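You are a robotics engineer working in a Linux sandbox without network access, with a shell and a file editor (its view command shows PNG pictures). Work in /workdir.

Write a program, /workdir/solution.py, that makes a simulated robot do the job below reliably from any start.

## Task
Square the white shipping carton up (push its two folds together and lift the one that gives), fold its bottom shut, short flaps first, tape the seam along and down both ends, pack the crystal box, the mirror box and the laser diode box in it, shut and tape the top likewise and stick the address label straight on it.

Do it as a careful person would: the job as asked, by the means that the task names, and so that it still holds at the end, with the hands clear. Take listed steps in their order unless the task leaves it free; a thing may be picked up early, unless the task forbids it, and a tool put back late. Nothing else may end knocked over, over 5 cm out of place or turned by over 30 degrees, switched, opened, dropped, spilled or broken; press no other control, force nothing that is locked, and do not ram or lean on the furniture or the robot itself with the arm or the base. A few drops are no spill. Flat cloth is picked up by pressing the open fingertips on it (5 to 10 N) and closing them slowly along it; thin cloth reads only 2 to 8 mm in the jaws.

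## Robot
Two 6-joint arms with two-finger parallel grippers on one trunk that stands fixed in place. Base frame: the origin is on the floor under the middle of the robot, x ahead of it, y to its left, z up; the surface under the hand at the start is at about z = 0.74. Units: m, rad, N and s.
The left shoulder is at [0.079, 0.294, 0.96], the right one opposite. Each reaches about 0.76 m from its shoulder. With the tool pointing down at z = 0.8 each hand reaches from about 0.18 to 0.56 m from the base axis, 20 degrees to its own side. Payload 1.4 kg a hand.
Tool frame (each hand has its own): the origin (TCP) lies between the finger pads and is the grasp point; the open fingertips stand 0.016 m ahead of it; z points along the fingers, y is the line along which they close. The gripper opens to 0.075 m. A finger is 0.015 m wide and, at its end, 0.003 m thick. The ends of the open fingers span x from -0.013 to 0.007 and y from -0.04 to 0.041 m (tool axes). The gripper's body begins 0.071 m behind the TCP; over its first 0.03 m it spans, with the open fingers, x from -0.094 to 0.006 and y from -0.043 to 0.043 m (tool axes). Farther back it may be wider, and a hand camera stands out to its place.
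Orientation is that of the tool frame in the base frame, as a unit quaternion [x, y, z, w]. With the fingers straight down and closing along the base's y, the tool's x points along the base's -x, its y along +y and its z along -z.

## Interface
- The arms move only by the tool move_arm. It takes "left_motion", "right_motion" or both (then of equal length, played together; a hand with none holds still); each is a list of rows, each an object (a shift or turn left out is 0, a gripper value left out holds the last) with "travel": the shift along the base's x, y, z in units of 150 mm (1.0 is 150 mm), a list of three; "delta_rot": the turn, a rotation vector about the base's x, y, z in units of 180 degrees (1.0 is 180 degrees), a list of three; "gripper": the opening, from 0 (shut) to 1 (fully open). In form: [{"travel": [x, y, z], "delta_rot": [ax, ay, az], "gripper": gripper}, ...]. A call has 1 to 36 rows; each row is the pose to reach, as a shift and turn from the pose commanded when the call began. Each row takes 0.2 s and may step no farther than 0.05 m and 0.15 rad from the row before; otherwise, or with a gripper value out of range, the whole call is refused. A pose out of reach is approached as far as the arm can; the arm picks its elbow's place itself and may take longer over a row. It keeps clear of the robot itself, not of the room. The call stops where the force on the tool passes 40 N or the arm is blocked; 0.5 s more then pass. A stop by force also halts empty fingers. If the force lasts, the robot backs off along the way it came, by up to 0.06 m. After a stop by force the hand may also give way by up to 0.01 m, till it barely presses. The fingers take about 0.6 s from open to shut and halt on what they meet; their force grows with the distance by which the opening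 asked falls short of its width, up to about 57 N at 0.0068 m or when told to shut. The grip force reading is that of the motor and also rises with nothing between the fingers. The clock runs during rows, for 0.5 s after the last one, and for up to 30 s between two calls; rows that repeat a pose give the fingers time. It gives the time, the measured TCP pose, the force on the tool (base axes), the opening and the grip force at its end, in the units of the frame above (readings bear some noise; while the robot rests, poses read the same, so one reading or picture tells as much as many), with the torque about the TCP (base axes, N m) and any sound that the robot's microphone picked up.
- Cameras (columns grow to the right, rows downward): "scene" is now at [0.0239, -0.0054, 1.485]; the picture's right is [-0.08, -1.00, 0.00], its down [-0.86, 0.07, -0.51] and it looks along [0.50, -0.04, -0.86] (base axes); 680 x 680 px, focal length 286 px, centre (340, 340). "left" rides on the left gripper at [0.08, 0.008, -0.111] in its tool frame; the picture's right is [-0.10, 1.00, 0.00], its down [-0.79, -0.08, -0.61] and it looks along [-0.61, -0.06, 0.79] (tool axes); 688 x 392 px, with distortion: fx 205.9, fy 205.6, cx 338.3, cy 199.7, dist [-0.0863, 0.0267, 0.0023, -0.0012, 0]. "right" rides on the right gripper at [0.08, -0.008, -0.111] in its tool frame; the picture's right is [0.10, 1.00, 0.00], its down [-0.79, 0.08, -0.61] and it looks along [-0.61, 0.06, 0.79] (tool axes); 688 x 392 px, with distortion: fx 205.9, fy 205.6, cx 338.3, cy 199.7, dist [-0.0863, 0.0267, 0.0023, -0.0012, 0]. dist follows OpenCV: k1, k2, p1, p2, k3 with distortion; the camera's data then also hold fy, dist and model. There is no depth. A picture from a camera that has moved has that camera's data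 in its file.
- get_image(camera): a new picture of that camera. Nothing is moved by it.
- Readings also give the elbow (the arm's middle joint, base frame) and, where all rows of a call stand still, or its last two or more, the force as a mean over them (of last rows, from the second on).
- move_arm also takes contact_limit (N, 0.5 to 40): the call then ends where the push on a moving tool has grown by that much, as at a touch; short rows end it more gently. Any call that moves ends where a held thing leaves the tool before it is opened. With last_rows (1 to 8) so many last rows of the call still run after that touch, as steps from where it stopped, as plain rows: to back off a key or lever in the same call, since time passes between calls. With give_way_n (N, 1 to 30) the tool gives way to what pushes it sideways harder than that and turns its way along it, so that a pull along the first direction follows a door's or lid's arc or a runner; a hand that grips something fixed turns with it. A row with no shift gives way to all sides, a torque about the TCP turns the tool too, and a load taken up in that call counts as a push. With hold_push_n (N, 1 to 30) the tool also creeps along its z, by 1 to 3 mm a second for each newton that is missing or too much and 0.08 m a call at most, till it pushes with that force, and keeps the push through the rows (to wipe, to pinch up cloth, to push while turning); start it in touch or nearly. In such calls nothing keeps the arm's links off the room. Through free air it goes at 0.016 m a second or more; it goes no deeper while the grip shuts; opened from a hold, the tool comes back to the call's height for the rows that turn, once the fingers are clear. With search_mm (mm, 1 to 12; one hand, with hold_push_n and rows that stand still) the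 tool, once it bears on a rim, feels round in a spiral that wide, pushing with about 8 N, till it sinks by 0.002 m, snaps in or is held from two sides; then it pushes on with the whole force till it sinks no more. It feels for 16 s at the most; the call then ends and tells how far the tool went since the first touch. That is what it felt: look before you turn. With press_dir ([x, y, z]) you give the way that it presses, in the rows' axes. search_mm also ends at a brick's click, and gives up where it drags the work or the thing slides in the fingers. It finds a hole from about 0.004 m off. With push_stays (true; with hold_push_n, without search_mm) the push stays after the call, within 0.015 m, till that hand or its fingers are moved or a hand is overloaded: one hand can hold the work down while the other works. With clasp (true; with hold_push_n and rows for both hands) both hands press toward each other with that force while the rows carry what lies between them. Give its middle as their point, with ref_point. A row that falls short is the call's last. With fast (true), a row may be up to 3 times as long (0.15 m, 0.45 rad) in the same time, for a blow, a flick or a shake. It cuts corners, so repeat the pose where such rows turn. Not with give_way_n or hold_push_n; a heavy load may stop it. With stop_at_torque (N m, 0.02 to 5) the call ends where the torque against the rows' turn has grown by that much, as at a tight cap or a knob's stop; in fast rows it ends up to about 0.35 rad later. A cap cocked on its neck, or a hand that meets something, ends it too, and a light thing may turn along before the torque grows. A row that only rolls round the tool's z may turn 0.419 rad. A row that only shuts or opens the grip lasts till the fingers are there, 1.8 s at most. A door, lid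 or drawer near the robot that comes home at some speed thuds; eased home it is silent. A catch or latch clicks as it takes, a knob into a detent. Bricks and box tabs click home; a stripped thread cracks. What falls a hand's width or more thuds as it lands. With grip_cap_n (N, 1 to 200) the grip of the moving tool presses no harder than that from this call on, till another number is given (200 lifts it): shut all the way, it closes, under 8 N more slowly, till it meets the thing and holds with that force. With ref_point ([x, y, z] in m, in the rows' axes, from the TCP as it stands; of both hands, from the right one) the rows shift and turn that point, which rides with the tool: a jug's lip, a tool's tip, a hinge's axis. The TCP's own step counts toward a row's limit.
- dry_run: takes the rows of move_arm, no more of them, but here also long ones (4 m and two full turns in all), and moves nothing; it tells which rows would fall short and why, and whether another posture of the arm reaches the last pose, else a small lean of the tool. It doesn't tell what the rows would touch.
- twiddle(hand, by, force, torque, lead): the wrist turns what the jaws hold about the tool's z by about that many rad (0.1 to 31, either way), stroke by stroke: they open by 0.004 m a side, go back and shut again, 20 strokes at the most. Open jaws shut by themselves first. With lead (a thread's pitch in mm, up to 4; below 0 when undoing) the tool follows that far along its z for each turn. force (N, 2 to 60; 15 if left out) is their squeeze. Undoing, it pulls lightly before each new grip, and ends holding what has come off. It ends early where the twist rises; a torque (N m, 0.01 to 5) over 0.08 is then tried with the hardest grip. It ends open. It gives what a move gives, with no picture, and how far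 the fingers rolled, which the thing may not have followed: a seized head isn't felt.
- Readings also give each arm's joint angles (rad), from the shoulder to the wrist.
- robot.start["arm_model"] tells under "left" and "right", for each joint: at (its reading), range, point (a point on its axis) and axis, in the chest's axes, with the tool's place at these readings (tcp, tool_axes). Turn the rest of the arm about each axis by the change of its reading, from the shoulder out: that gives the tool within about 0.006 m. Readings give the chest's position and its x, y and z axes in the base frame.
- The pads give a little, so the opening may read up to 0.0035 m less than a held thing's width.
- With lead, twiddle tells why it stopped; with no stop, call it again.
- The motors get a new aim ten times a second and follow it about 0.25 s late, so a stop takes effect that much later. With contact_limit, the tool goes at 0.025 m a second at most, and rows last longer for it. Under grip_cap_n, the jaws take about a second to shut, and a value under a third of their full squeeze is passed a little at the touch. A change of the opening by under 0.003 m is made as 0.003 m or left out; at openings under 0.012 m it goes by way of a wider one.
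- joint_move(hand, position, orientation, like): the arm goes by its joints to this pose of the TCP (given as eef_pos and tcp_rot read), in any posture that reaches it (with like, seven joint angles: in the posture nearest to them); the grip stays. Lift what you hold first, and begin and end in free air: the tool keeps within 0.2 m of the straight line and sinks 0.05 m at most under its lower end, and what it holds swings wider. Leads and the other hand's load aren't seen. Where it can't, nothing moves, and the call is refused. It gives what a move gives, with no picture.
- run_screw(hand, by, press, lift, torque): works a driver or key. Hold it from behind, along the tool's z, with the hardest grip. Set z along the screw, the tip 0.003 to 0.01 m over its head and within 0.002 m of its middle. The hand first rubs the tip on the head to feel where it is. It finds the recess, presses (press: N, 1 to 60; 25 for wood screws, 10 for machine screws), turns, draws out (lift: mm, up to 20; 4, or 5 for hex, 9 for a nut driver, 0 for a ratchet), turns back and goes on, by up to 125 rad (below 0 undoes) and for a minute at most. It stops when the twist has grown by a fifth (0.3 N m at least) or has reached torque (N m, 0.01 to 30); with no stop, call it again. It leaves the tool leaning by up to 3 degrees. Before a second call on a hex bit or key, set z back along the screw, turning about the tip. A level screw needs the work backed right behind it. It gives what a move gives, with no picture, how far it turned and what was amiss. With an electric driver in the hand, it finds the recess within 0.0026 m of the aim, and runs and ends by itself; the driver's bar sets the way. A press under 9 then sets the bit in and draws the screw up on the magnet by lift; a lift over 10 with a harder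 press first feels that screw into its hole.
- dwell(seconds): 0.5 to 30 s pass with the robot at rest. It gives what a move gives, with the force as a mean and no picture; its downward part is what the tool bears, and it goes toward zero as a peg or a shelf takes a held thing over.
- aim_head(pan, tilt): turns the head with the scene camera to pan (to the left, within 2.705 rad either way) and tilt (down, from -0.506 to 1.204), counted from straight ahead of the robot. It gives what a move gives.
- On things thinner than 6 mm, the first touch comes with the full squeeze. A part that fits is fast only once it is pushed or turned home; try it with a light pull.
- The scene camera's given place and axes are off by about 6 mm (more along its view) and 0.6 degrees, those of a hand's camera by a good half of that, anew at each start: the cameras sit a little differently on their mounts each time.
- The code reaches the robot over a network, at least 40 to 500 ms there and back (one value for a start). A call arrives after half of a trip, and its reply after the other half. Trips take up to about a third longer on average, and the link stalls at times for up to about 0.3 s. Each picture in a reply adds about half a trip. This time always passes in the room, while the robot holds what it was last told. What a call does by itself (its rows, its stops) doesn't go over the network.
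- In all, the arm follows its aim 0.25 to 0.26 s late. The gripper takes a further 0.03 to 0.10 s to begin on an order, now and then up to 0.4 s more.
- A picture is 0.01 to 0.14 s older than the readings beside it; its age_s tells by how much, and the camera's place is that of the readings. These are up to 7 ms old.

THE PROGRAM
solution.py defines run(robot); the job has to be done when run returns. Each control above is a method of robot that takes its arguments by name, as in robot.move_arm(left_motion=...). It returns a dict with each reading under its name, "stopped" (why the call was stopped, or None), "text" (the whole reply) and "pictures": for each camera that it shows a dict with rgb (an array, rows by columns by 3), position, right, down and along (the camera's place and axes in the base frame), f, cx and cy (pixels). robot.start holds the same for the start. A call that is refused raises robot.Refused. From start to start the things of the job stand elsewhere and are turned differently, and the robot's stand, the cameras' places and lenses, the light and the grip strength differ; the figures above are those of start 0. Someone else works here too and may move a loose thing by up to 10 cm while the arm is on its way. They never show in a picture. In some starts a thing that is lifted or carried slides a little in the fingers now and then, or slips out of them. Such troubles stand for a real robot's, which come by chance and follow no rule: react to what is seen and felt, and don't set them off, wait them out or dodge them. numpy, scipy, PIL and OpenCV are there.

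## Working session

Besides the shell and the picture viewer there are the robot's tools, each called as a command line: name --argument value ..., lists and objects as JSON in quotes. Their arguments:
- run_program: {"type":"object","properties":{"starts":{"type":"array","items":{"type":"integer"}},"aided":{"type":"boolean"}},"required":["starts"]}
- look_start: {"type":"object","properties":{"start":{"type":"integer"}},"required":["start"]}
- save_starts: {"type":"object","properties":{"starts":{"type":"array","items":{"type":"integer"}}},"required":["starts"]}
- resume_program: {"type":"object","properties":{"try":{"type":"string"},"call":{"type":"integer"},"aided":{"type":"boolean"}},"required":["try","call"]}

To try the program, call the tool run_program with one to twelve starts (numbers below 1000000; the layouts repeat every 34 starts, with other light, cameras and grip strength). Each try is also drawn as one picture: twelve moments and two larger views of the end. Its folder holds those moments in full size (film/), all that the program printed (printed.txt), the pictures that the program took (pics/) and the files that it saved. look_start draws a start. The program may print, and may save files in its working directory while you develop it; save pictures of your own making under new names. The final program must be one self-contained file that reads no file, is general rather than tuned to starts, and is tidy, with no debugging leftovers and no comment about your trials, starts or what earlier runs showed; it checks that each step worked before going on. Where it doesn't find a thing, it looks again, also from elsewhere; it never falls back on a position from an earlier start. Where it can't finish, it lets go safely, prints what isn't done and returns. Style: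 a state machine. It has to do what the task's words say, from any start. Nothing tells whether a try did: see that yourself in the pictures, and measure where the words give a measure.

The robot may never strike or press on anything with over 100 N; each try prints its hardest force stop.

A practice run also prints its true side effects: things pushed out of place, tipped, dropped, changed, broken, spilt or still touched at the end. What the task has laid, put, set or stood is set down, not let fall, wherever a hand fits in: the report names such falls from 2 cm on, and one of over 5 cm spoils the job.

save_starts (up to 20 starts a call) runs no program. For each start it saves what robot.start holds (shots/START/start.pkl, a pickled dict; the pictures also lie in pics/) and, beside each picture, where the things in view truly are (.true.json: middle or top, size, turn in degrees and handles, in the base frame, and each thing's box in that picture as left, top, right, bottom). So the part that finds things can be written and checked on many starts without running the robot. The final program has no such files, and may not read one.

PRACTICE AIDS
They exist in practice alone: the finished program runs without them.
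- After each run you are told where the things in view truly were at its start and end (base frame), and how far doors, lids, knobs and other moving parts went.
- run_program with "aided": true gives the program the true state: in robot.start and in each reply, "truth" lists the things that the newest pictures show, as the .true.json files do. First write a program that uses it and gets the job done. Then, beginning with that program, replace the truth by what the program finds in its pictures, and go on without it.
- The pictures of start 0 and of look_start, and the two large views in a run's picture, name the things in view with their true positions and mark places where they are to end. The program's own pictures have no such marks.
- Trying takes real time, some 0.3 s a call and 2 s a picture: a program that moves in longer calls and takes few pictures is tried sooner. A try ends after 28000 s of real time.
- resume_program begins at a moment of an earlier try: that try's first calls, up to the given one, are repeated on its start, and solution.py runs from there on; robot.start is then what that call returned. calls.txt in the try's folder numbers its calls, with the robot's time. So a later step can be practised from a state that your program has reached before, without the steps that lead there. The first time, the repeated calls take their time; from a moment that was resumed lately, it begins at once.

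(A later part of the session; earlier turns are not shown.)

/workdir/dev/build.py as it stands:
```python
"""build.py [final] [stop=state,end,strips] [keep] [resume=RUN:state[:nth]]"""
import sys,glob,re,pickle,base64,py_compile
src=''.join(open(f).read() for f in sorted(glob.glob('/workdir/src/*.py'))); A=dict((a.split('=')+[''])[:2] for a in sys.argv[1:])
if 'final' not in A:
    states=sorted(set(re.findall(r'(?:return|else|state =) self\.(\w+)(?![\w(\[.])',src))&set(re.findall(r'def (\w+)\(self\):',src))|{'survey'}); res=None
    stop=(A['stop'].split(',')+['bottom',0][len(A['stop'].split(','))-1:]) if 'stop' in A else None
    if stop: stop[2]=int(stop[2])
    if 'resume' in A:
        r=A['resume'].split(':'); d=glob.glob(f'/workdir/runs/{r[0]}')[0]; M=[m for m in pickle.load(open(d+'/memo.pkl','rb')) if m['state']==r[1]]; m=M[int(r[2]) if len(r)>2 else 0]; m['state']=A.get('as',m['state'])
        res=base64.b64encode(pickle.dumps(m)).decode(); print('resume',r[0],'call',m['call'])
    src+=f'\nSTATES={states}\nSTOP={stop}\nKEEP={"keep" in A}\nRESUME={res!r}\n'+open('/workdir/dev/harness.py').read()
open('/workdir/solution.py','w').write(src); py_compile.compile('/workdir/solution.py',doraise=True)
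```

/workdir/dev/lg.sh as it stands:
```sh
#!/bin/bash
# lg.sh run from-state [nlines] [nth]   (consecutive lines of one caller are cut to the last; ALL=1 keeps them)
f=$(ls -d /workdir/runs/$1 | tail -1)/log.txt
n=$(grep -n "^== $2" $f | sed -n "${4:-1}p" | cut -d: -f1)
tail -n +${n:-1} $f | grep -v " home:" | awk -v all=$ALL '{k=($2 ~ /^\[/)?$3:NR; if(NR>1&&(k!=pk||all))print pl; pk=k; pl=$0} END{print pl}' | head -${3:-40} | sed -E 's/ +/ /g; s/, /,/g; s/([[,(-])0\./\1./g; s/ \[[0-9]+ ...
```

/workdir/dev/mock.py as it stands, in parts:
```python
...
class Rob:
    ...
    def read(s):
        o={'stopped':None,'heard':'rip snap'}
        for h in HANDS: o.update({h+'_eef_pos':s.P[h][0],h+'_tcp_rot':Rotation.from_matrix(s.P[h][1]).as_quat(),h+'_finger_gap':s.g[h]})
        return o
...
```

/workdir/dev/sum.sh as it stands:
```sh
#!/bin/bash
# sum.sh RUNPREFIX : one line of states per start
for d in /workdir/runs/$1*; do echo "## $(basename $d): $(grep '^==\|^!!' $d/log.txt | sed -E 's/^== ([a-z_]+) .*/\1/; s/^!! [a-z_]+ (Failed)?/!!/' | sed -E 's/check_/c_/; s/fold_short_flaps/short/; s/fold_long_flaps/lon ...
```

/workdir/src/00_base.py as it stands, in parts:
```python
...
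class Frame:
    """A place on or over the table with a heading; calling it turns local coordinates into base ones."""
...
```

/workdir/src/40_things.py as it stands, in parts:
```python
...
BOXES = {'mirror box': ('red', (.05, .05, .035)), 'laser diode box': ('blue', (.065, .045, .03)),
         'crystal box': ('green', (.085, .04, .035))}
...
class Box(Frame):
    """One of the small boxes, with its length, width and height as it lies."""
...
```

resume_program --try "158_start201" --call 371 --aided true

```text
start 201: the program crashed; ended at 746 s after 0 calls; force stops 0; side effects: pk mirrors was dropped, not set down; mirror box was let fall 6 cm into its place; picture: runs/160_start201/film.png
truly, at the start (base frame, m): white shipping carton middle [0.372, -0.02, 0.742], turned -74.0 degrees; crystal box middle [0.357, 0.35, 0.757], turned 121.0 degrees; white shipping carton inside top [0.329, -0.032, 0.818], turned -74.0 degrees; mirror box middle [0.576, 0.301, 0.757], turned 22.0 degrees; laser diode box middle [0.265, 0.233, 0.755], turned 53.0 degrees; address label middle [0.427, 0.201, 0.815], turned -77.0 degrees; white shipping carton left bottom flap middle [0.281, -0.009, 0.748], turned to 0.0 degrees (shut 90.0, open 0.0); white shipping carton front bottom flap middle [0.286, -0.044, 0.742], turned to 0.0 degrees (shut 90.0, open 0.0); white shipping carton left wall middle [0.362, 0.014, 0.748], turned to 2.0 degrees (shut 90.0, open 0.0); white shipping carton back bottom flap middle [0.326, -0.188, 0.751], turned to 0.0 degrees (shut 90.0, open 0.0); white shipping carton back wall middle [0.412, -0.164, 0.751], turned to 178.0 degrees (shut 90.0, open 0.0); white shipping carton left top flap middle [0.444, 0.037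, 0.748], turned to 0.0 degrees (shut 90.0, open 0.0); white shipping carton front top flap middle [0.457, 0.004, 0.742], turned to 0.0 degrees (shut 90.0, open 0.0); label feeder middle [0.453, 0.207, 0.777], turned -77.0 degrees; white shipping carton back top flap middle [0.498, -0.141, 0.751], turned to 0.0 degrees (shut 90.0, open 0.0); red tape gun middle [0.389, -0.364, 0.769], turned 5.0 degrees
truly, at the end (base frame, m): white shipping carton middle [0.317, -0.072, 0.792], turned 90.0 degrees; crystal box middle [0.437, -0.037, 0.764], turned 3.0 degrees; mirror box middle [0.541, 0.273, 0.765], turned 43.0 degrees; laser diode box middle [0.265, 0.233, 0.755], turned 53.0 degrees; address label middle [0.427, 0.201, 0.815], turned -77.0 degrees; red tape gun middle [0.384, -0.552, 0.769], turned -111.0 degrees; label feeder middle [0.453, 0.207, 0.777], turned -77.0 degrees; white shipping carton right top flap middle [0.394, 0.043, 0.877], turned to -0.4 degrees (shut 90.0, open 0.0); white shipping carton right wall middle [0.395, 0.042, 0.792], turned to 87.7 degrees (shut 90.0, open 0.0); white shipping carton left top flap middle [0.394, -0.181, 0.877], turned to 0.0 degrees (shut 90.0, open 0.0); white shipping carton front top flap middle [0.317, -0.072, 0.881], turned to -0.8 degrees (shut 90.0, open 0.0); white shipping carton left wall middle [0.394, -0.181, 0.792], turned to 87.7 degrees (shut 90.0, open 0.0); white shipping carton right bottom flap middle [0.396, 0.004, 0.745], turned to 89.7 degrees (shut 90.0, open 0.0)
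truly, parts that move: white shipping carton left bottom flap turns from 90 (shut) to 0 (open) degrees: 0 at the start, 0 to 0 on the way, 0 at the end; white shipping carton front bottom flap turns from 90 (shut) to 0 (open) degrees: 0 at the start, 0 to 0 on the way, 0 at the end; white shipping carton left wall turns from 90 (shut) to 0 (open) degrees: 2 at the start, 2 to 87.7 on the way, 87.7 at the end; white shipping carton back bottom flap turns from 90 (shut) to 0 (open) degrees: 0 at the start, 0 to 0 on the way, 0 at the end; white shipping carton back wall turns from 90 (shut) to 0 (open) degrees: 178 at the start, 178 to 178 on the way, 178 at the end; white shipping carton left top flap turns from 90 (shut) to 0 (open) degrees: 0 at the start, 0 to 0 on the way, 0 at the end; white shipping carton front top flap turns from 90 (shut) to 0 (open) degrees: 0 at the start, -0.8 to 0 on the way, -0.8 at the end; white shipping carton back top flap turns from 90 (shut) to 0 (open) degrees: 0 at the start, 0 to 0 on the way, 0 at the end
Traceback (most recent call last):
  File "solution.py", line 1943, in run
    vars(j).update({k: un(v) for k, v in m['job'].items()}); vars(j.arms).update(m['arms']); vars(j.eyes).update(m['eyes']); j.survey = getattr(j, m['state'])
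                       ~~^^^
  File "solution.py", line 1942, in <lambda>
    m = _pk.loads(_b64.b64decode(RESUME)); _N[0] = m['call']; un = lambda v: Frame(*v[1:]) if isinstance(v, tuple) and isinstance(v[0], str) else {n: Box(Frame(*b[1:4]), *(b[4:] or BOXES[n])) for n, b in v.items()} if isinstance(v, dict) else v
                                                                                                                                                                 ~^^^^^
TypeError: 'NoneType' object is not subscriptable
```

```bash
cd /workdir; dev/sum.sh 160; dev/lg.sh '160_start201' 'pack' 24 1 | grep -v "ODD\|STOP" | cut -c1-120
```

```text
## 160_start201: 
```

```bash
cd /workdir; python3 - <<'E'
s=open('dev/harness.py').read()
s=s.replace("{n: Box(Frame(*b[1:4]), *(b[4:] or BOXES[n])) for n, b in v.items()}","{n: Box(Frame(*b[1:4]), *(b[4:] or BOXES[n])) if n in BOXES else b for n, b in v.items()}")
open('dev/harness.py','w').write(s)
E
python3 dev/build.py resume=158_start201:pack:2
```

```text
resume 158_start201 call 371
```

resume_program --try "158_start201" --call 371 --aided true

```text
start 201: the program ran to its end; ended at 1407 s after 299 calls; force stops 0; side effects: none; picture: runs/161_start201/film.png
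truly, at the start (base frame, m): white shipping carton middle [0.372, -0.02, 0.742], turned -74.0 degrees; crystal box middle [0.357, 0.35, 0.757], turned 121.0 degrees; white shipping carton inside top [0.329, -0.032, 0.818], turned -74.0 degrees; mirror box middle [0.576, 0.301, 0.757], turned 22.0 degrees; laser diode box middle [0.265, 0.233, 0.755], turned 53.0 degrees; address label middle [0.427, 0.201, 0.815], turned -77.0 degrees; white shipping carton left bottom flap middle [0.281, -0.009, 0.748], turned to 0.0 degrees (shut 90.0, open 0.0); white shipping carton front bottom flap middle [0.286, -0.044, 0.742], turned to 0.0 degrees (shut 90.0, open 0.0); white shipping carton left wall middle [0.362, 0.014, 0.748], turned to 2.0 degrees (shut 90.0, open 0.0); white shipping carton back bottom flap middle [0.326, -0.188, 0.751], turned to 0.0 degrees (shut 90.0, open 0.0); white shipping carton back wall middle [0.412, -0.164, 0.751], turned to 178.0 degrees (shut 90.0, open 0.0); white shipping carton left top flap middle [0.444, 0.037, 0.748], turned to 0.0 degrees (shut 90.0, open 0.0); white shipping carton front top flap middle [0.457, 0.004, 0.742], turned to 0.0 degrees (shut 90.0, open 0.0); label feeder middle [0.453, 0.207, 0.777], turned -77.0 degrees; white shipping carton back top flap middle [0.498, -0.141, 0.751], turned to 0.0 degrees (shut 90.0, open 0.0); red tape gun middle [0.389, -0.364, 0.769], turned 5.0 degrees
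truly, at the end (base frame, m): white shipping carton middle [0.518, -0.145, 0.792], turned -96.0 degrees; address label middle [0.473, -0.139, 0.845], turned 175.0 degrees; label feeder middle [0.453, 0.206, 0.777], turned -77.0 degrees; red tape gun middle [0.388, -0.366, 0.769], turned 3.0 degrees; white shipping carton right wall middle [0.429, -0.248, 0.792], turned to 89.5 degrees (shut 90.0, open 0.0); white shipping carton right top flap middle [0.433, -0.21, 0.839], turned to 89.7 degrees (shut 90.0, open 0.0); white shipping carton back top flap middle [0.403, -0.133, 0.843], turned to 90.0 degrees (shut 90.0, open 0.0); white shipping carton back wall middle [0.365, -0.129, 0.792], turned to 90.5 degrees (shut 90.0, open 0.0); white shipping carton left wall middle [0.454, -0.026, 0.792], turned to 89.5 degrees (shut 90.0, open 0.0)
truly, parts that move: white shipping carton left bottom flap turns from 90 (shut) to 0 (open) degrees: 0 at the start, 0 to 89.7 on the way, 89.7 at the end; white shipping carton front bottom flap turns from 90 (shut) to 0 (open) degrees: 0 at the start, 0 to 90 on the way, 90 at the end; white shipping carton left wall turns from 90 (shut) to 0 (open) degrees: 2 at the start, 2 to 89.6 on the way, 89.5 at the end; white shipping carton back bottom flap turns from 90 (shut) to 0 (open) degrees: 0 at the start, 0 to 90 on the way, 90 at the end; white shipping carton back wall turns from 90 (shut) to 0 (open) degrees: 178 at the start, 90.4 to 178 on the way, 90.5 at the end; white shipping carton left top flap turns from 90 (shut) to 0 (open) degrees: 0 at the start, 0 to 97.7 on the way, 89.7 at the end; white shipping carton front top flap turns from 90 (shut) to 0 (open) degrees: 0 at the start, -9.9 to 90.3 on the way, 90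 at the end; white shipping carton back top flap turns from 90 (shut) to 0 (open) degrees: 0 at the start, 0 to 90.3 on the way, 90 at the end
The job is at its end.
```

```bash
cd /workdir; dev/sum.sh 161; dev/lg.sh '161_start201' 'pack' 24 1 | grep -v "ODD\|STOP" | cut -c1-120
```

```text
## 161_start201:  pack c_packing pack c_packing short long TAPED FINISHED
taped 1.00 1.00; taped 1.00 1.00; askew 0.82 0.00; 
== pack top call 371 t 746 | 
 ? find_carton 0.103 up False ('(.391,-.070,1.2)',90.0) T(.240,-.072,180.0)
 ? find_box mirror box (.534,.269,41.2) T(.240,-.072,180.0)
 room 0.013117283995686416
 374 :897 l e[-2,0,1] F[0,0,0] g75 | C[.317,-.072,.792] y90 t90 w88
 375 :898 l e[1,1,2] F[0,0,-1] g75 | C[.317,-.072,.792] y90 t90 w88
 ? refine (.534,.270,42.3) T(.240,-.072,180.0)
 377 :903 l e[2,0,3] F[0,0,-1] g75 | C[.317,-.072,.792] y90 t90 w88
 378 :906 l e[-9,13,0] F[1,-2,-1] g35 | C[.317,-.072,.792] y90 t90 w88
 379 :1699 l e[-3,6,-6] F[-1,-1,2] g35 H[-5,-1,30] gf14 | C[.317,-.072,.792] y90 t90 w88
 ? find_carton 0.103 up False ('(.391,-.070,1.2)',90.0) T(.240,-.072,180.0)
 381 :1705 l e[-1,2,-2] F[0,0,0] g35 H[1,-1,28] gf14 | C[.317,-.072,.792] y90 t90 w88
 382 :1708 l e[0,2,-1] F[0,0,0] g35 H[-1,2,28] gf14 | C[.317,-.072,.792] y90 t90 w88
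 385 :1709 l e[1,-2,8] F[0,0,-1] g35 H[-4,0,28] gf14 | C[.317,-.072,.792] y90 t90 w88
 386 :1710 l e[-3,4,0] F[0,-1,-2] g35 H[-4,1,28] gf13 | C[.317,-.072,.792] y90 t90 w88
 387 :1714 l e[-1,1,0] F[0,0,0] g60 | C[.317,-.072,.792] y90 t90 w88
 388 :1715 l e[-1,0,-2] F[0,0,1] g60 | C[.317,-.072,.792] y90 t90 w88
== check_packing top call 388 t 784 | C[.317,-.072,.792] y90 t90 w88
 389 :1722 l e[0,3,2] F[0,-1,-1] g60 | C[.317,-.072,.792] y90 t90 w88
 391 :1724 l e[2,-1,1] F[0,0,0] g60 | C[.317,-.072,.792] y90 t90 w88
== pack top call 393 t 793 | C[.317,-.072,.792] y90 t90 w88
 ? find_carton 0.103 up False ('(.391,-.070,1.2)',90.0) T(.240,-.072,180.0)
 ? find_box laser diode box (.265,.231,141.8) T(.240,-.072,180.0)
 dry []
```

```bash
cd /workdir; ls src; python3 dev/build.py
```

```text
00_base.py
10_kin.py
20_arms.py
30_view.py
40_things.py
50_hands.py
60_job.py
62_setup.py
64_tape.py
69_machine.py
```

run_program --starts '[206,207,208,209,210,211]' --aided true

```text
start 206: the program ran to its end; ended at 63 s after 55 calls; force stops 0; side effects: none; picture: runs/162_start206/film.png
truly, at the start (base frame, m): crystal box middle [0.487, 0.108, 0.757], turned 2.0 degrees; white shipping carton inside top [0.414, -0.269, 0.818], turned -132.0 degrees; mirror box middle [0.476, -0.053, 0.757], turned -175.0 degrees; laser diode box middle [0.346, -0.086, 0.755], turned -66.0 degrees; address label middle [0.57, -0.101, 0.815], turned -139.0 degrees; white shipping carton front bottom flap middle [0.382, -0.239, 0.742], turned to 0.0 degrees (shut 90.0, open 0.0); white shipping carton left bottom flap middle [0.408, -0.216, 0.748], turned to 0.0 degrees (shut 90.0, open 0.0); white shipping carton back bottom flap middle [0.281, -0.351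, 0.751], turned to 0.0 degrees (shut 90.0, open 0.0); white shipping carton left wall middle [0.471, -0.273, 0.748], turned to 2.0 degrees (shut 90.0, open 0.0); white shipping carton back wall middle [0.347, -0.41, 0.751], turned to 178.0 degrees (shut 90.0, open 0.0); white shipping carton right bottom flap middle [0.261, -0.379, 0.744], turned to -0.0 degrees (shut 90.0, open 0.0); white shipping carton left top flap middle [0.534, -0.329, 0.748], turned to 0.0 degrees (shut 90.0, open 0.0); white shipping carton front top flap middle [0.514, -0.358, 0.742], turned to 0.0 degrees (shut 90.0, open 0.0); white shipping carton back top flap middle [0.413, -0.47, 0.751], turned to 0.0 degrees (shut 90.0, open 0.0); label feeder middle [0.587, -0.12, 0.777], turned -139.0 degrees; leaflet middle [0.446, -0.637, 0.873], turned -136.0 degrees
truly, at the end (base frame, m): crystal box middle [0.487, 0.108, 0.757], turned 2.0 degrees; white shipping carton inside top [0.414, -0.269, 0.818], turned -132.0 degrees; mirror box middle [0.476, -0.053, 0.757], turned -175.0 degrees; laser diode box middle [0.346, -0.086, 0.755], turned -66.0 degrees; address label middle [0.57, -0.101, 0.815], turned -139.0 degrees; white shipping carton right bottom flap middle [0.261, -0.379, 0.744], turned to -0.0 degrees (shut 90.0, open 0.0); white shipping carton back wall middle [0.347, -0.41, 0.751], turned to 178.0 degrees (shut 90.0, open 0.0); white shipping carton back bottom flap middle [0.281, -0.351, 0.751], turned to 0.0 degrees (shut 90.0, open 0.0); red tape gun middle [0.013, -0.526, 0.769], turned -30.0 degrees; white shipping carton back top flap middle [0.413, -0.47, 0.751], turned to 0.0 degrees (shut 90.0, open 0.0); leaflet middle [0.446, -0.637, 0.873], turned -136.0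 degrees; white shipping carton front bottom flap middle [0.382, -0.239, 0.742], turned to 0.0 degrees (shut 90.0, open 0.0); white shipping carton front top flap middle [0.514, -0.358, 0.742], turned to 0.0 degrees (shut 90.0, open 0.0); white shipping carton left bottom flap middle [0.408, -0.216, 0.748], turned to 0.0 degrees (shut 90.0, open 0.0); white shipping carton left wall middle [0.471, -0.273, 0.748], turned to 2.0 degrees (shut 90.0, open 0.0); white shipping carton left top flap middle [0.534, -0.329, 0.748], turned to 0.0 degrees (shut 90.0, open 0.0)
truly, parts that move: white shipping carton front bottom flap turns from 90 (shut) to 0 (open) degrees: 0 at the start, 0 to 0 on the way, 0 at the end; white shipping carton left bottom flap turns from 90 (shut) to 0 (open) degrees: 0 at the start, 0 to 0 on the way, 0 at the end; white shipping carton back bottom flap turns from 90 (shut) to 0 (open) degrees: 0 at the start, 0 to 0 on the way, 0 at the end; white shipping carton left wall turns from 90 (shut) to 0 (open) degrees: 2 at the start, 2 to 2 on the way, 2 at the end; white shipping carton back wall turns from 90 (shut) to 0 (open) degrees: 178 at the start, 178 to 178 on the way, 178 at the end; white shipping carton right bottom flap turns from 90 (shut) to 0 (open) degrees: -0 at the start, -0 to -0 on the way, -0 at the end; white shipping carton left top flap turns from 90 (shut) to 0 (open) degrees: 0 at the start, 0 to 0 on the way, 0 at the end; white shipping carton front top flap turns from 90 (shut) to 0 (open) degrees: 0 at the start, 0 to 0 on the way, 0 at the end
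survey: the table with the carton is not in view
survey: the table with the carton is not in view
survey: the table with the carton is not in view
survey: the table with the carton is not in view
survey: the table with the carton is not in view
survey: the table with the carton is not in view
survey: the table with the carton is not in view
survey: the table with the carton is not in view
survey: the table with the carton is not in view
survey: the table with the carton is not in view
survey: the table with the carton is not in view
Not done: survey (bottom) and all that follows it.

start 207: the program ran to its end; ended at 1434 s after 672 calls; force stops 0; side effects: none; picture: runs/162_start207/film.png
truly, at the start (base frame, m): crystal box middle [0.417, 0.199, 0.757], turned -83.0 degrees; white shipping carton inside top [0.456, -0.083, 0.818], turned -95.0 degrees; mirror box middle [0.514, 0.112, 0.757], turned -53.0 degrees; laser diode box middle [0.465, 0.287, 0.755], turned -76.0 degrees; address label middle [0.655, 0.12, 0.815], turned -90.0 degrees; white shipping carton left bottom flap middle [0.419, -0.045, 0.748], turned to 0.0 degrees (shut 90.0, open 0.0); white shipping carton front bottom flap middle [0.412, -0.079, 0.742], turned to 0.0 degrees (shut 90.0, open 0.0); white shipping carton back bottom flap middle [0.4, -0.229, 0.751], turned to 0.0 degrees (shut 90.0, open 0.0); white shipping carton left wall middle [0.504, -0.052, 0.748], turned to 2.0 degrees (shut 90.0, open 0.0); white shipping carton back wall middle [0.488, -0.236, 0.751], turned to 178.0 degrees (shut 90.0, open 0.0); white shipping carton left top flap middle [0.588, -0.059, 0.748], turned to 0.0 degrees (shut 90.0, open 0.0); white shipping carton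 front top flap middle [0.589, -0.094, 0.742], turned to 0.0 degrees (shut 90.0, open 0.0); white shipping carton back top flap middle [0.577, -0.243, 0.751], turned to 0.0 degrees (shut 90.0, open 0.0)
truly, at the end (base frame, m): white shipping carton middle [0.518, -0.145, 0.792], turned -96.0 degrees; address label middle [0.471, -0.138, 0.845], turned 175.0 degrees; white shipping carton right wall middle [0.429, -0.249, 0.792], turned to 89.0 degrees (shut 90.0, open 0.0); white shipping carton right top flap middle [0.433, -0.211, 0.839], turned to 89.9 degrees (shut 90.0, open 0.0); red tape gun middle [0.543, -0.485, 0.769], turned 9.0 degrees; white shipping carton back top flap middle [0.403, -0.135, 0.843], turned to 90.2 degrees (shut 90.0, open 0.0); white shipping carton back wall middle [0.365, -0.131, 0.792], turned to 91.0 degrees (shut 90.0, open 0.0); white shipping carton left wall middle [0.453, -0.027, 0.792], turned to 89.0 degrees (shut 90.0, open 0.0)
truly, parts that move: white shipping carton left bottom flap turns from 90 (shut) to 0 (open) degrees: 0 at the start, 0 to 95.8 on the way, 89.7 at the end; white shipping carton front bottom flap turns from 90 (shut) to 0 (open) degrees: 0 at the start, -8.9 to 90.3 on the way, 90 at the end; white shipping carton back bottom flap turns from 90 (shut) to 0 (open) degrees: 0 at the start, -21.1 to 90.3 on the way, 90 at the end; white shipping carton left wall turns from 90 (shut) to 0 (open) degrees: 2 at the start, 2 to 135 on the way, 89 at the end; white shipping carton back wall turns from 90 (shut) to 0 (open) degrees: 178 at the start, 45 to 178 on the way, 91 at the end; white shipping carton left top flap turns from 90 (shut) to 0 (open) degrees: 0 at the start, -1.7 to 100.6 on the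 way, 89.9 at the end; white shipping carton front top flap turns from 90 (shut) to 0 (open) degrees: 0 at the start, -9.6 to 90.3 on the way, 90.2 at the end; white shipping carton back top flap turns from 90 (shut) to 0 (open) degrees: 0 at the start, -20.4 to 90.3 on the way, 90.2 at the end
pack: the arm was stopped (stopped in row 3 (left hand): the held thing left the tool; the commanded pose is now the measured one)
The job is at its end.

start 208: the program ran to its end; ended at 1328 s after 671 calls; force stops 0; side effects: none; picture: runs/162_start208/film.png
truly, at the start (base frame, m): crystal box middle [0.371, 0.115, 0.757], turned -167.0 degrees; white shipping carton inside top [0.453, -0.094, 0.818], turned -100.0 degrees; mirror box middle [0.28, -0.001, 0.757], turned -119.0 degrees; laser diode box middle [0.464, 0.254, 0.755], turned -8.0 degrees; address label middle [0.523, 0.136, 0.815], turned -103.0 degrees; white shipping carton back bottom flap middle [0.384, -0.235, 0.751], turned to 0.0 degrees (shut 90.0, open 0.0); white shipping carton front bottom flap middle [0.41, -0.087, 0.742], turned to 0.0 degrees (shut 90.0, open 0.0); white shipping carton left bottom flap middle [0.42, -0.053, 0.748], turned to 0.0 degrees (shut 90.0, open 0.0); label feeder middle [0.548, 0.131, 0.777], turned -103.0 degrees; white shipping carton back wall middle [0.472, -0.25, 0.751], turned to 178.0 degrees (shut 90.0, open 0.0); white shipping carton left wall middle [0.503, -0.067, 0.748], turned to 2.0 degrees (shut 90.0, open 0.0); white shipping carton back top flap middle [0.559, -0.265, 0.751], turned to 0.0 degrees (shut 90.0, open 0.0); white shipping carton front top flap middle [0.585, -0.117, 0.742], turned to 0.0 degrees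 (shut 90.0, open 0.0); white shipping carton left top flap middle [0.587, -0.082, 0.748], turned to 0.0 degrees (shut 90.0, open 0.0)
truly, at the end (base frame, m): white shipping carton middle [0.518, -0.142, 0.792], turned -96.0 degrees; address label middle [0.471, -0.138, 0.845], turned 175.0 degrees; white shipping carton right wall middle [0.43, -0.246, 0.792], turned to 89.4 degrees (shut 90.0, open 0.0); white shipping carton right top flap middle [0.433, -0.208, 0.839], turned to 89.8 degrees (shut 90.0, open 0.0); red tape gun middle [0.532, -0.499, 0.769], turned -10.0 degrees; label feeder middle [0.548, 0.131, 0.777], turned -103.0 degrees; white shipping carton back top flap middle [0.403, -0.131, 0.843], turned to 90.1 degrees (shut 90.0, open 0.0); white shipping carton back wall middle [0.365, -0.127, 0.792], turned to 90.6 degrees (shut 90.0, open 0.0)
truly, parts that move: white shipping carton back bottom flap turns from 90 (shut) to 0 (open) degrees: 0 at the start, -22.7 to 90.3 on the way, 90 at the end; white shipping carton front bottom flap turns from 90 (shut) to 0 (open) degrees: 0 at the start, -1 to 90.3 on the way, 90 at the end; white shipping carton left bottom flap turns from 90 (shut) to 0 (open) degrees: 0 at the start, -0.1 to 95.8 on the way, 89.7 at the end; white shipping carton back wall turns from 90 (shut) to 0 (open) degrees: 178 at the start, 45 to 178 on the way, 90.6 at the end; white shipping carton left wall turns from 90 (shut) to 0 (open) degrees: 2 at the start, 2 to 135 on the way, 89.4 at the end; white shipping carton back top flap turns from 90 (shut) to 0 (open) degrees: 0 at the start, -21.6 to 90.3 on the way, 90.1 at the end; white shipping carton front top flap turns from 90 (shut) to 0 (open) degrees: 0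 at the start, -10.2 to 90.3 on the way, 90.1 at the end; white shipping carton left top flap turns from 90 (shut) to 0 (open) degrees: 0 at the start, -1 to 98.2 on the way, 89.8 at the end
The job is at its end.

start 209: the program ran to its end; ended at 1328 s after 683 calls; force stops 0; side effects: none; picture: runs/162_start209/film.png
truly, at the start (base frame, m): white shipping carton middle [0.41, -0.045, 0.742], turned -90.0 degrees; crystal box middle [0.313, 0.121, 0.757], turned 116.0 degrees; white shipping carton inside top [0.365, -0.045, 0.818], turned -90.0 degrees; mirror box middle [0.416, 0.134, 0.757], turned -150.0 degrees; laser diode box middle [0.382, 0.327, 0.755], turned 46.0 degrees; address label middle [0.505, 0.17, 0.815], turned -90.0 degrees; white shipping carton left bottom flap middle [0.325, -0.01, 0.748], turned to 0.0 degrees (shut 90.0, open 0.0); white shipping carton front bottom flap middle [0.321, -0.045, 0.742], turned to 0.0 degrees (shut 90.0, open 0.0); white shipping carton left wall middle [0.41, -0.01, 0.748], turned to 2.0 degrees (shut 90.0, open 0.0); white shipping carton back bottom flap middle [0.321, -0.195, 0.751], turned to 0.0 degrees (shut 90.0, open 0.0); white shipping carton back wall middle [0.41, -0.195, 0.751], turned to 178.0 degrees (shut 90.0, open 0.0); white shipping carton left top flap middle [0.495, -0.01, 0.748], turned to 0.0 degrees (shut 90.0, open 0.0); white shipping carton front top flap middle [0.499, -0.045, 0.742], turned to 0.0 degrees (shut 90.0, open 0.0); white shipping carton back top flap middle [0.499, -0.195, 0.751], turned to 0.0 degrees (shut 90.0, open 0.0); label feeder middle [0.531, 0.17, 0.777], turned -90.0 degrees
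truly, at the end (base frame, m): white shipping carton middle [0.515, -0.142, 0.792], turned -95.0 degrees; address label middle [0.465, -0.138, 0.845], turned 176.0 degrees; red tape gun middle [0.398, -0.435, 0.769], turned 9.0 degrees; white shipping carton right wall middle [0.43, -0.248, 0.792], turned to 89.4 degrees (shut 90.0, open 0.0); white shipping carton right top flap middle [0.432, -0.21, 0.839], turned to 89.8 degrees (shut 90.0, open 0.0); label feeder middle [0.531, 0.17, 0.777], turned -90.0 degrees; white shipping carton back top flap middle [0.4, -0.134, 0.843], turned to 90.1 degrees (shut 90.0, open 0.0); white shipping carton back wall middle [0.362, -0.131, 0.792], turned to 90.6 degrees (shut 90.0, open 0.0)
truly, parts that move: white shipping carton left bottom flap turns from 90 (shut) to 0 (open) degrees: 0 at the start, -0.5 to 97.3 on the way, 89.7 at the end; white shipping carton front bottom flap turns from 90 (shut) to 0 (open) degrees: 0 at the start, -10.3 to 90.3 on the way, 90 at the end; white shipping carton left wall turns from 90 (shut) to 0 (open) degrees: 2 at the start, 2 to 135 on the way, 89.4 at the end; white shipping carton back bottom flap turns from 90 (shut) to 0 (open) degrees: 0 at the start, -21.4 to 90.3 on the way, 90 at the end; white shipping carton back wall turns from 90 (shut) to 0 (open) degrees: 178 at the start, 45 to 178 on the way, 90.6 at the end; white shipping carton left top flap turns from 90 (shut) to 0 (open) degrees: 0 at the start, 0 to 100.1 on the way, 89.8 at the end; white shipping carton front top flap turns from 90 (shut) to 0 (open) degrees: 0 at the start, -10.6 to 90.3 on the way, 90.1 at the end; white shipping carton back top flap turns from 90 (shut) to 0 (open) degrees: 0 at the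 start, -18.6 to 90.3 on the way, 90.1 at the end
The job is at its end.

start 210: the program ran to its end; ended at 1380 s after 698 calls; force stops 0; side effects: none; picture: runs/162_start210/film.png
truly, at the start (base frame, m): crystal box middle [0.383, 0.244, 0.757], turned 105.0 degrees; white shipping carton inside top [0.448, -0.06, 0.818], turned -97.0 degrees; mirror box middle [0.393, 0.116, 0.757], turned -168.0 degrees; laser diode box middle [0.306, 0.132, 0.755], turned -134.0 degrees; address label middle [0.58, 0.163, 0.815], turned -103.0 degrees; white shipping carton back bottom flap middle [0.386, -0.203, 0.751], turned to 0.0 degrees (shut 90.0, open 0.0); white shipping carton front bottom flap middle [0.405, -0.054, 0.742], turned to 0.0 degrees (shut 90.0, open 0.0); white shipping carton left bottom flap middle [0.413, -0.02, 0.748], turned to 0.0 degrees (shut 90.0, open 0.0); white shipping carton back wall middle [0.474, -0.214, 0.751], turned to 178.0 degrees (shut 90.0, open 0.0); white shipping carton left wall middle [0.497, -0.031, 0.748], turned to 2.0 degrees (shut 90.0, open 0.0); label feeder middle [0.605, 0.157, 0.777], turned -103.0 degrees; white shipping carton back top flap middle [0.562, -0.225, 0.751], turned to 0.0 degrees (shut 90.0, open 0.0); white shipping carton front top flap middle [0.581, -0.077, 0.742], turned to 0.0 degrees (shut 90.0, open 0.0); white shipping carton left top flap middle [0.581, -0.041, 0.748], turned to 0.0 degrees (shut 90.0, open 0.0); red tape gun middle [0.467, -0.421, 0.769], turned 28.0 degrees
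truly, at the end (base frame, m): white shipping carton middle [0.517, -0.146, 0.792], turned -97.0 degrees; address label middle [0.466, -0.139, 0.845], turned 174.0 degrees; red tape gun middle [0.463, -0.423, 0.769], turned 26.0 degrees; white shipping carton right wall middle [0.427, -0.249, 0.792], turned to 89.2 degrees (shut 90.0, open 0.0); white shipping carton right top flap middle [0.431, -0.211, 0.839], turned to 89.8 degrees (shut 90.0, open 0.0); white shipping carton back top flap middle [0.402, -0.134, 0.843], turned to 90.1 degrees (shut 90.0, open 0.0); white shipping carton back wall middle [0.364, -0.129, 0.792], turned to 90.8 degrees (shut 90.0, open 0.0); white shipping carton left wall middle [0.454, -0.027, 0.792], turned to 89.2 degrees (shut 90.0, open 0.0)
truly, parts that move: white shipping carton back bottom flap turns from 90 (shut) to 0 (open) degrees: 0 at the start, -21.9 to 90.3 on the way, 90 at the end; white shipping carton front bottom flap turns from 90 (shut) to 0 (open) degrees: 0 at the start, -8.5 to 90.3 on the way, 90 at the end; white shipping carton left bottom flap turns from 90 (shut) to 0 (open) degrees: 0 at the start, -0.6 to 96.6 on the way, 89.7 at the end; white shipping carton back wall turns from 90 (shut) to 0 (open) degrees: 178 at the start, 45 to 178 on the way, 90.8 at the end; white shipping carton left wall turns from 90 (shut) to 0 (open) degrees: 2 at the start, 2 to 135 on the way, 89.2 at the end; white shipping carton back top flap turns from 90 (shut) to 0 (open) degrees: 0 at the start, -20.9 to 90.3 on the way, 90.1 at the end; white shipping carton front top flap turns from 90 (shut) to 0 (open) degrees: 0 at the start, -10.2 to 90.3 on the way, 90.1 at the end; white shipping carton left top flap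 turns from 90 (shut) to 0 (open) degrees: 0 at the start, -1 to 98.6 on the way, 89.8 at the end
The job is at its end.

start 211: the program ran to its end; ended at 1265 s after 644 calls; force stops 0; side effects: none; picture: runs/162_start211/film.png
truly, at the start (base frame, m): white shipping carton middle [0.382, -0.095, 0.742], turned -75.0 degrees; crystal box middle [0.4, 0.222, 0.757], turned 116.0 degrees; white shipping carton inside top [0.339, -0.107, 0.818], turned -75.0 degrees; mirror box middle [0.419, 0.331, 0.757], turned -42.0 degrees; laser diode box middle [0.505, 0.275, 0.755], turned -29.0 degrees; address label middle [0.606, 0.107, 0.815], turned -88.0 degrees; white shipping carton left bottom flap middle [0.291, -0.083, 0.748], turned to 0.0 degrees (shut 90.0, open 0.0); white shipping carton left wall middle [0.373, -0.061, 0.748], turned to 2.0 degrees (shut 90.0, open 0.0); white shipping carton front bottom flap middle [0.296, -0.118, 0.742], turned to 0.0 degrees (shut 90.0, open 0.0); white shipping carton left top flap middle [0.455, -0.039, 0.748], turned to 0.0 degrees (shut 90.0, open 0.0); white shipping carton front top flap middle [0.468, -0.072, 0.742], turned to 0.0 degrees (shut 90.0, open 0.0); white shipping carton back bottom flap middle [0.335, -0.263, 0.751], turned to 0.0 degrees (shut 90.0, open 0.0); white shipping carton back wall middle [0.421, -0.24, 0.751], turned to 178.0 degrees (shut 90.0, open 0.0); white shipping carton back top flap middle [0.507, -0.217, 0.751], turned to 0.0 degrees (shut 90.0, open 0.0); label feeder middle [0.632, 0.108, 0.777], turned -88.0 degrees; red tape gun middle [0.485, -0.469, 0.769], turned 33.0 degrees
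truly, at the end (base frame, m): white shipping carton middle [0.518, -0.14, 0.792], turned -96.0 degrees; address label middle [0.467, -0.141, 0.845], turned 177.0 degrees; red tape gun middle [0.481, -0.467, 0.769], turned 31.0 degrees; white shipping carton right wall middle [0.429, -0.244, 0.792], turned to 89.6 degrees (shut 90.0, open 0.0); white shipping carton right top flap middle [0.433, -0.206, 0.839], turned to 89.8 degrees (shut 90.0, open 0.0); white shipping carton back top flap middle [0.403, -0.129, 0.843], turned to 90.1 degrees (shut 90.0, open 0.0); white shipping carton back wall middle [0.365, -0.125, 0.792], turned to 90.4 degrees (shut 90.0, open 0.0)
truly, parts that move: white shipping carton left bottom flap turns from 90 (shut) to 0 (open) degrees: 0 at the start, -0.7 to 96.8 on the way, 89.7 at the end; white shipping carton left wall turns from 90 (shut) to 0 (open) degrees: 2 at the start, 2 to 135 on the way, 89.6 at the end; white shipping carton front bottom flap turns from 90 (shut) to 0 (open) degrees: 0 at the start, -1.3 to 90.3 on the way, 90 at the end; white shipping carton left top flap turns from 90 (shut) to 0 (open) degrees: 0 at the start, 0 to 99.6 on the way, 89.8 at the end; white shipping carton front top flap turns from 90 (shut) to 0 (open) degrees: 0 at the start, -10.2 to 90.3 on the way, 90.1 at the end; white shipping carton back bottom flap turns from 90 (shut) to 0 (open) degrees: 0 at the start, -21.2 to 90.3 on the way, 90 at the end; white shipping carton back wall turns from 90 (shut) to 0 (open) degrees: 178 at the start, 45 to 178 on the way, 90.4 at the end; white shipping carton back top flap turns from 90 (shut) to 0 (open) degrees: 0 at the start, -20.8 to 90.3 on the way, 90.1 at the end
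The job is at its end.
```

```bash
cd /workdir; dev/sum.sh 162 | cut -c1-900
```

```text
## 162_start206:  survey !!('the table with the carton is not in view') survey !!('the table with the carton is not in view') survey !!('the table with the carton is not in view') survey !!('the table with the carton is not in view') survey !!('the table with the carton is not in view') survey !!('the table with the carton is not in view') survey !!('the table with the carton is not in view') survey !!('the table with the carton is not in view') survey !!('the table with the carton is not in view') survey !!('the table with the carton is not in view') survey !!('the table with the carton is not in view')

## 162_start207:  START c_square stand_up c_standing short long TAPED TIPPED pack c_packing pack c_packing pack !!('the arm was stopped (stopped in row 3 (left hand): the held thing c_packing pack c_packing short long TAPED FINISHED
taped 1.00 1.00; taped 1.00 1.00; taped 1.00 1.00; taped 1.00 1.00; askew 0.45 0.05; 
## 162_start208:  survey make_roomx3 clear_gun slide_flatx2 square_up c_square stand_up c_standing short long TAPED TIPPED PACKED short long TAPED FINISHED
taped 1.00 1.00; taped 1.00 1.00; taped 1.00 1.00; taped 1.00 1.00; askew 0.98 0.01; 
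## 162_start209:  survey make_roomx3 clear_gun slide_flatx2 square_up c_square stand_up c_standing short long TAPED TIPPED PACKED short long TAPED FINISHED
taped 1.00 1.00; taped 1.00 1.00; taped 1.00 1.00; taped 1.00 1.00; askew 0.46 0.00; 
## 162_start210:  survey make_roomx3 clear_gun slide_flatx3 square_up c_square stand_up c_standing short long TAPED TIPPED PACKED short long TAPED FINISHED
taped 1.00 1.00; taped 1.00 1.00; taped 1.00 1.00; taped 1.00 1.00; askew 0.22 0.03; 
## 162_start211:  START c_square stand_up c_standing short long TAPED TIPPED PACKED short long TAPED FINISHED
taped 1.00 1.00; taped 1.00 1.00; taped 1.00 1.00; taped 1.00 1.00; askew 2.13 0.00; 
```

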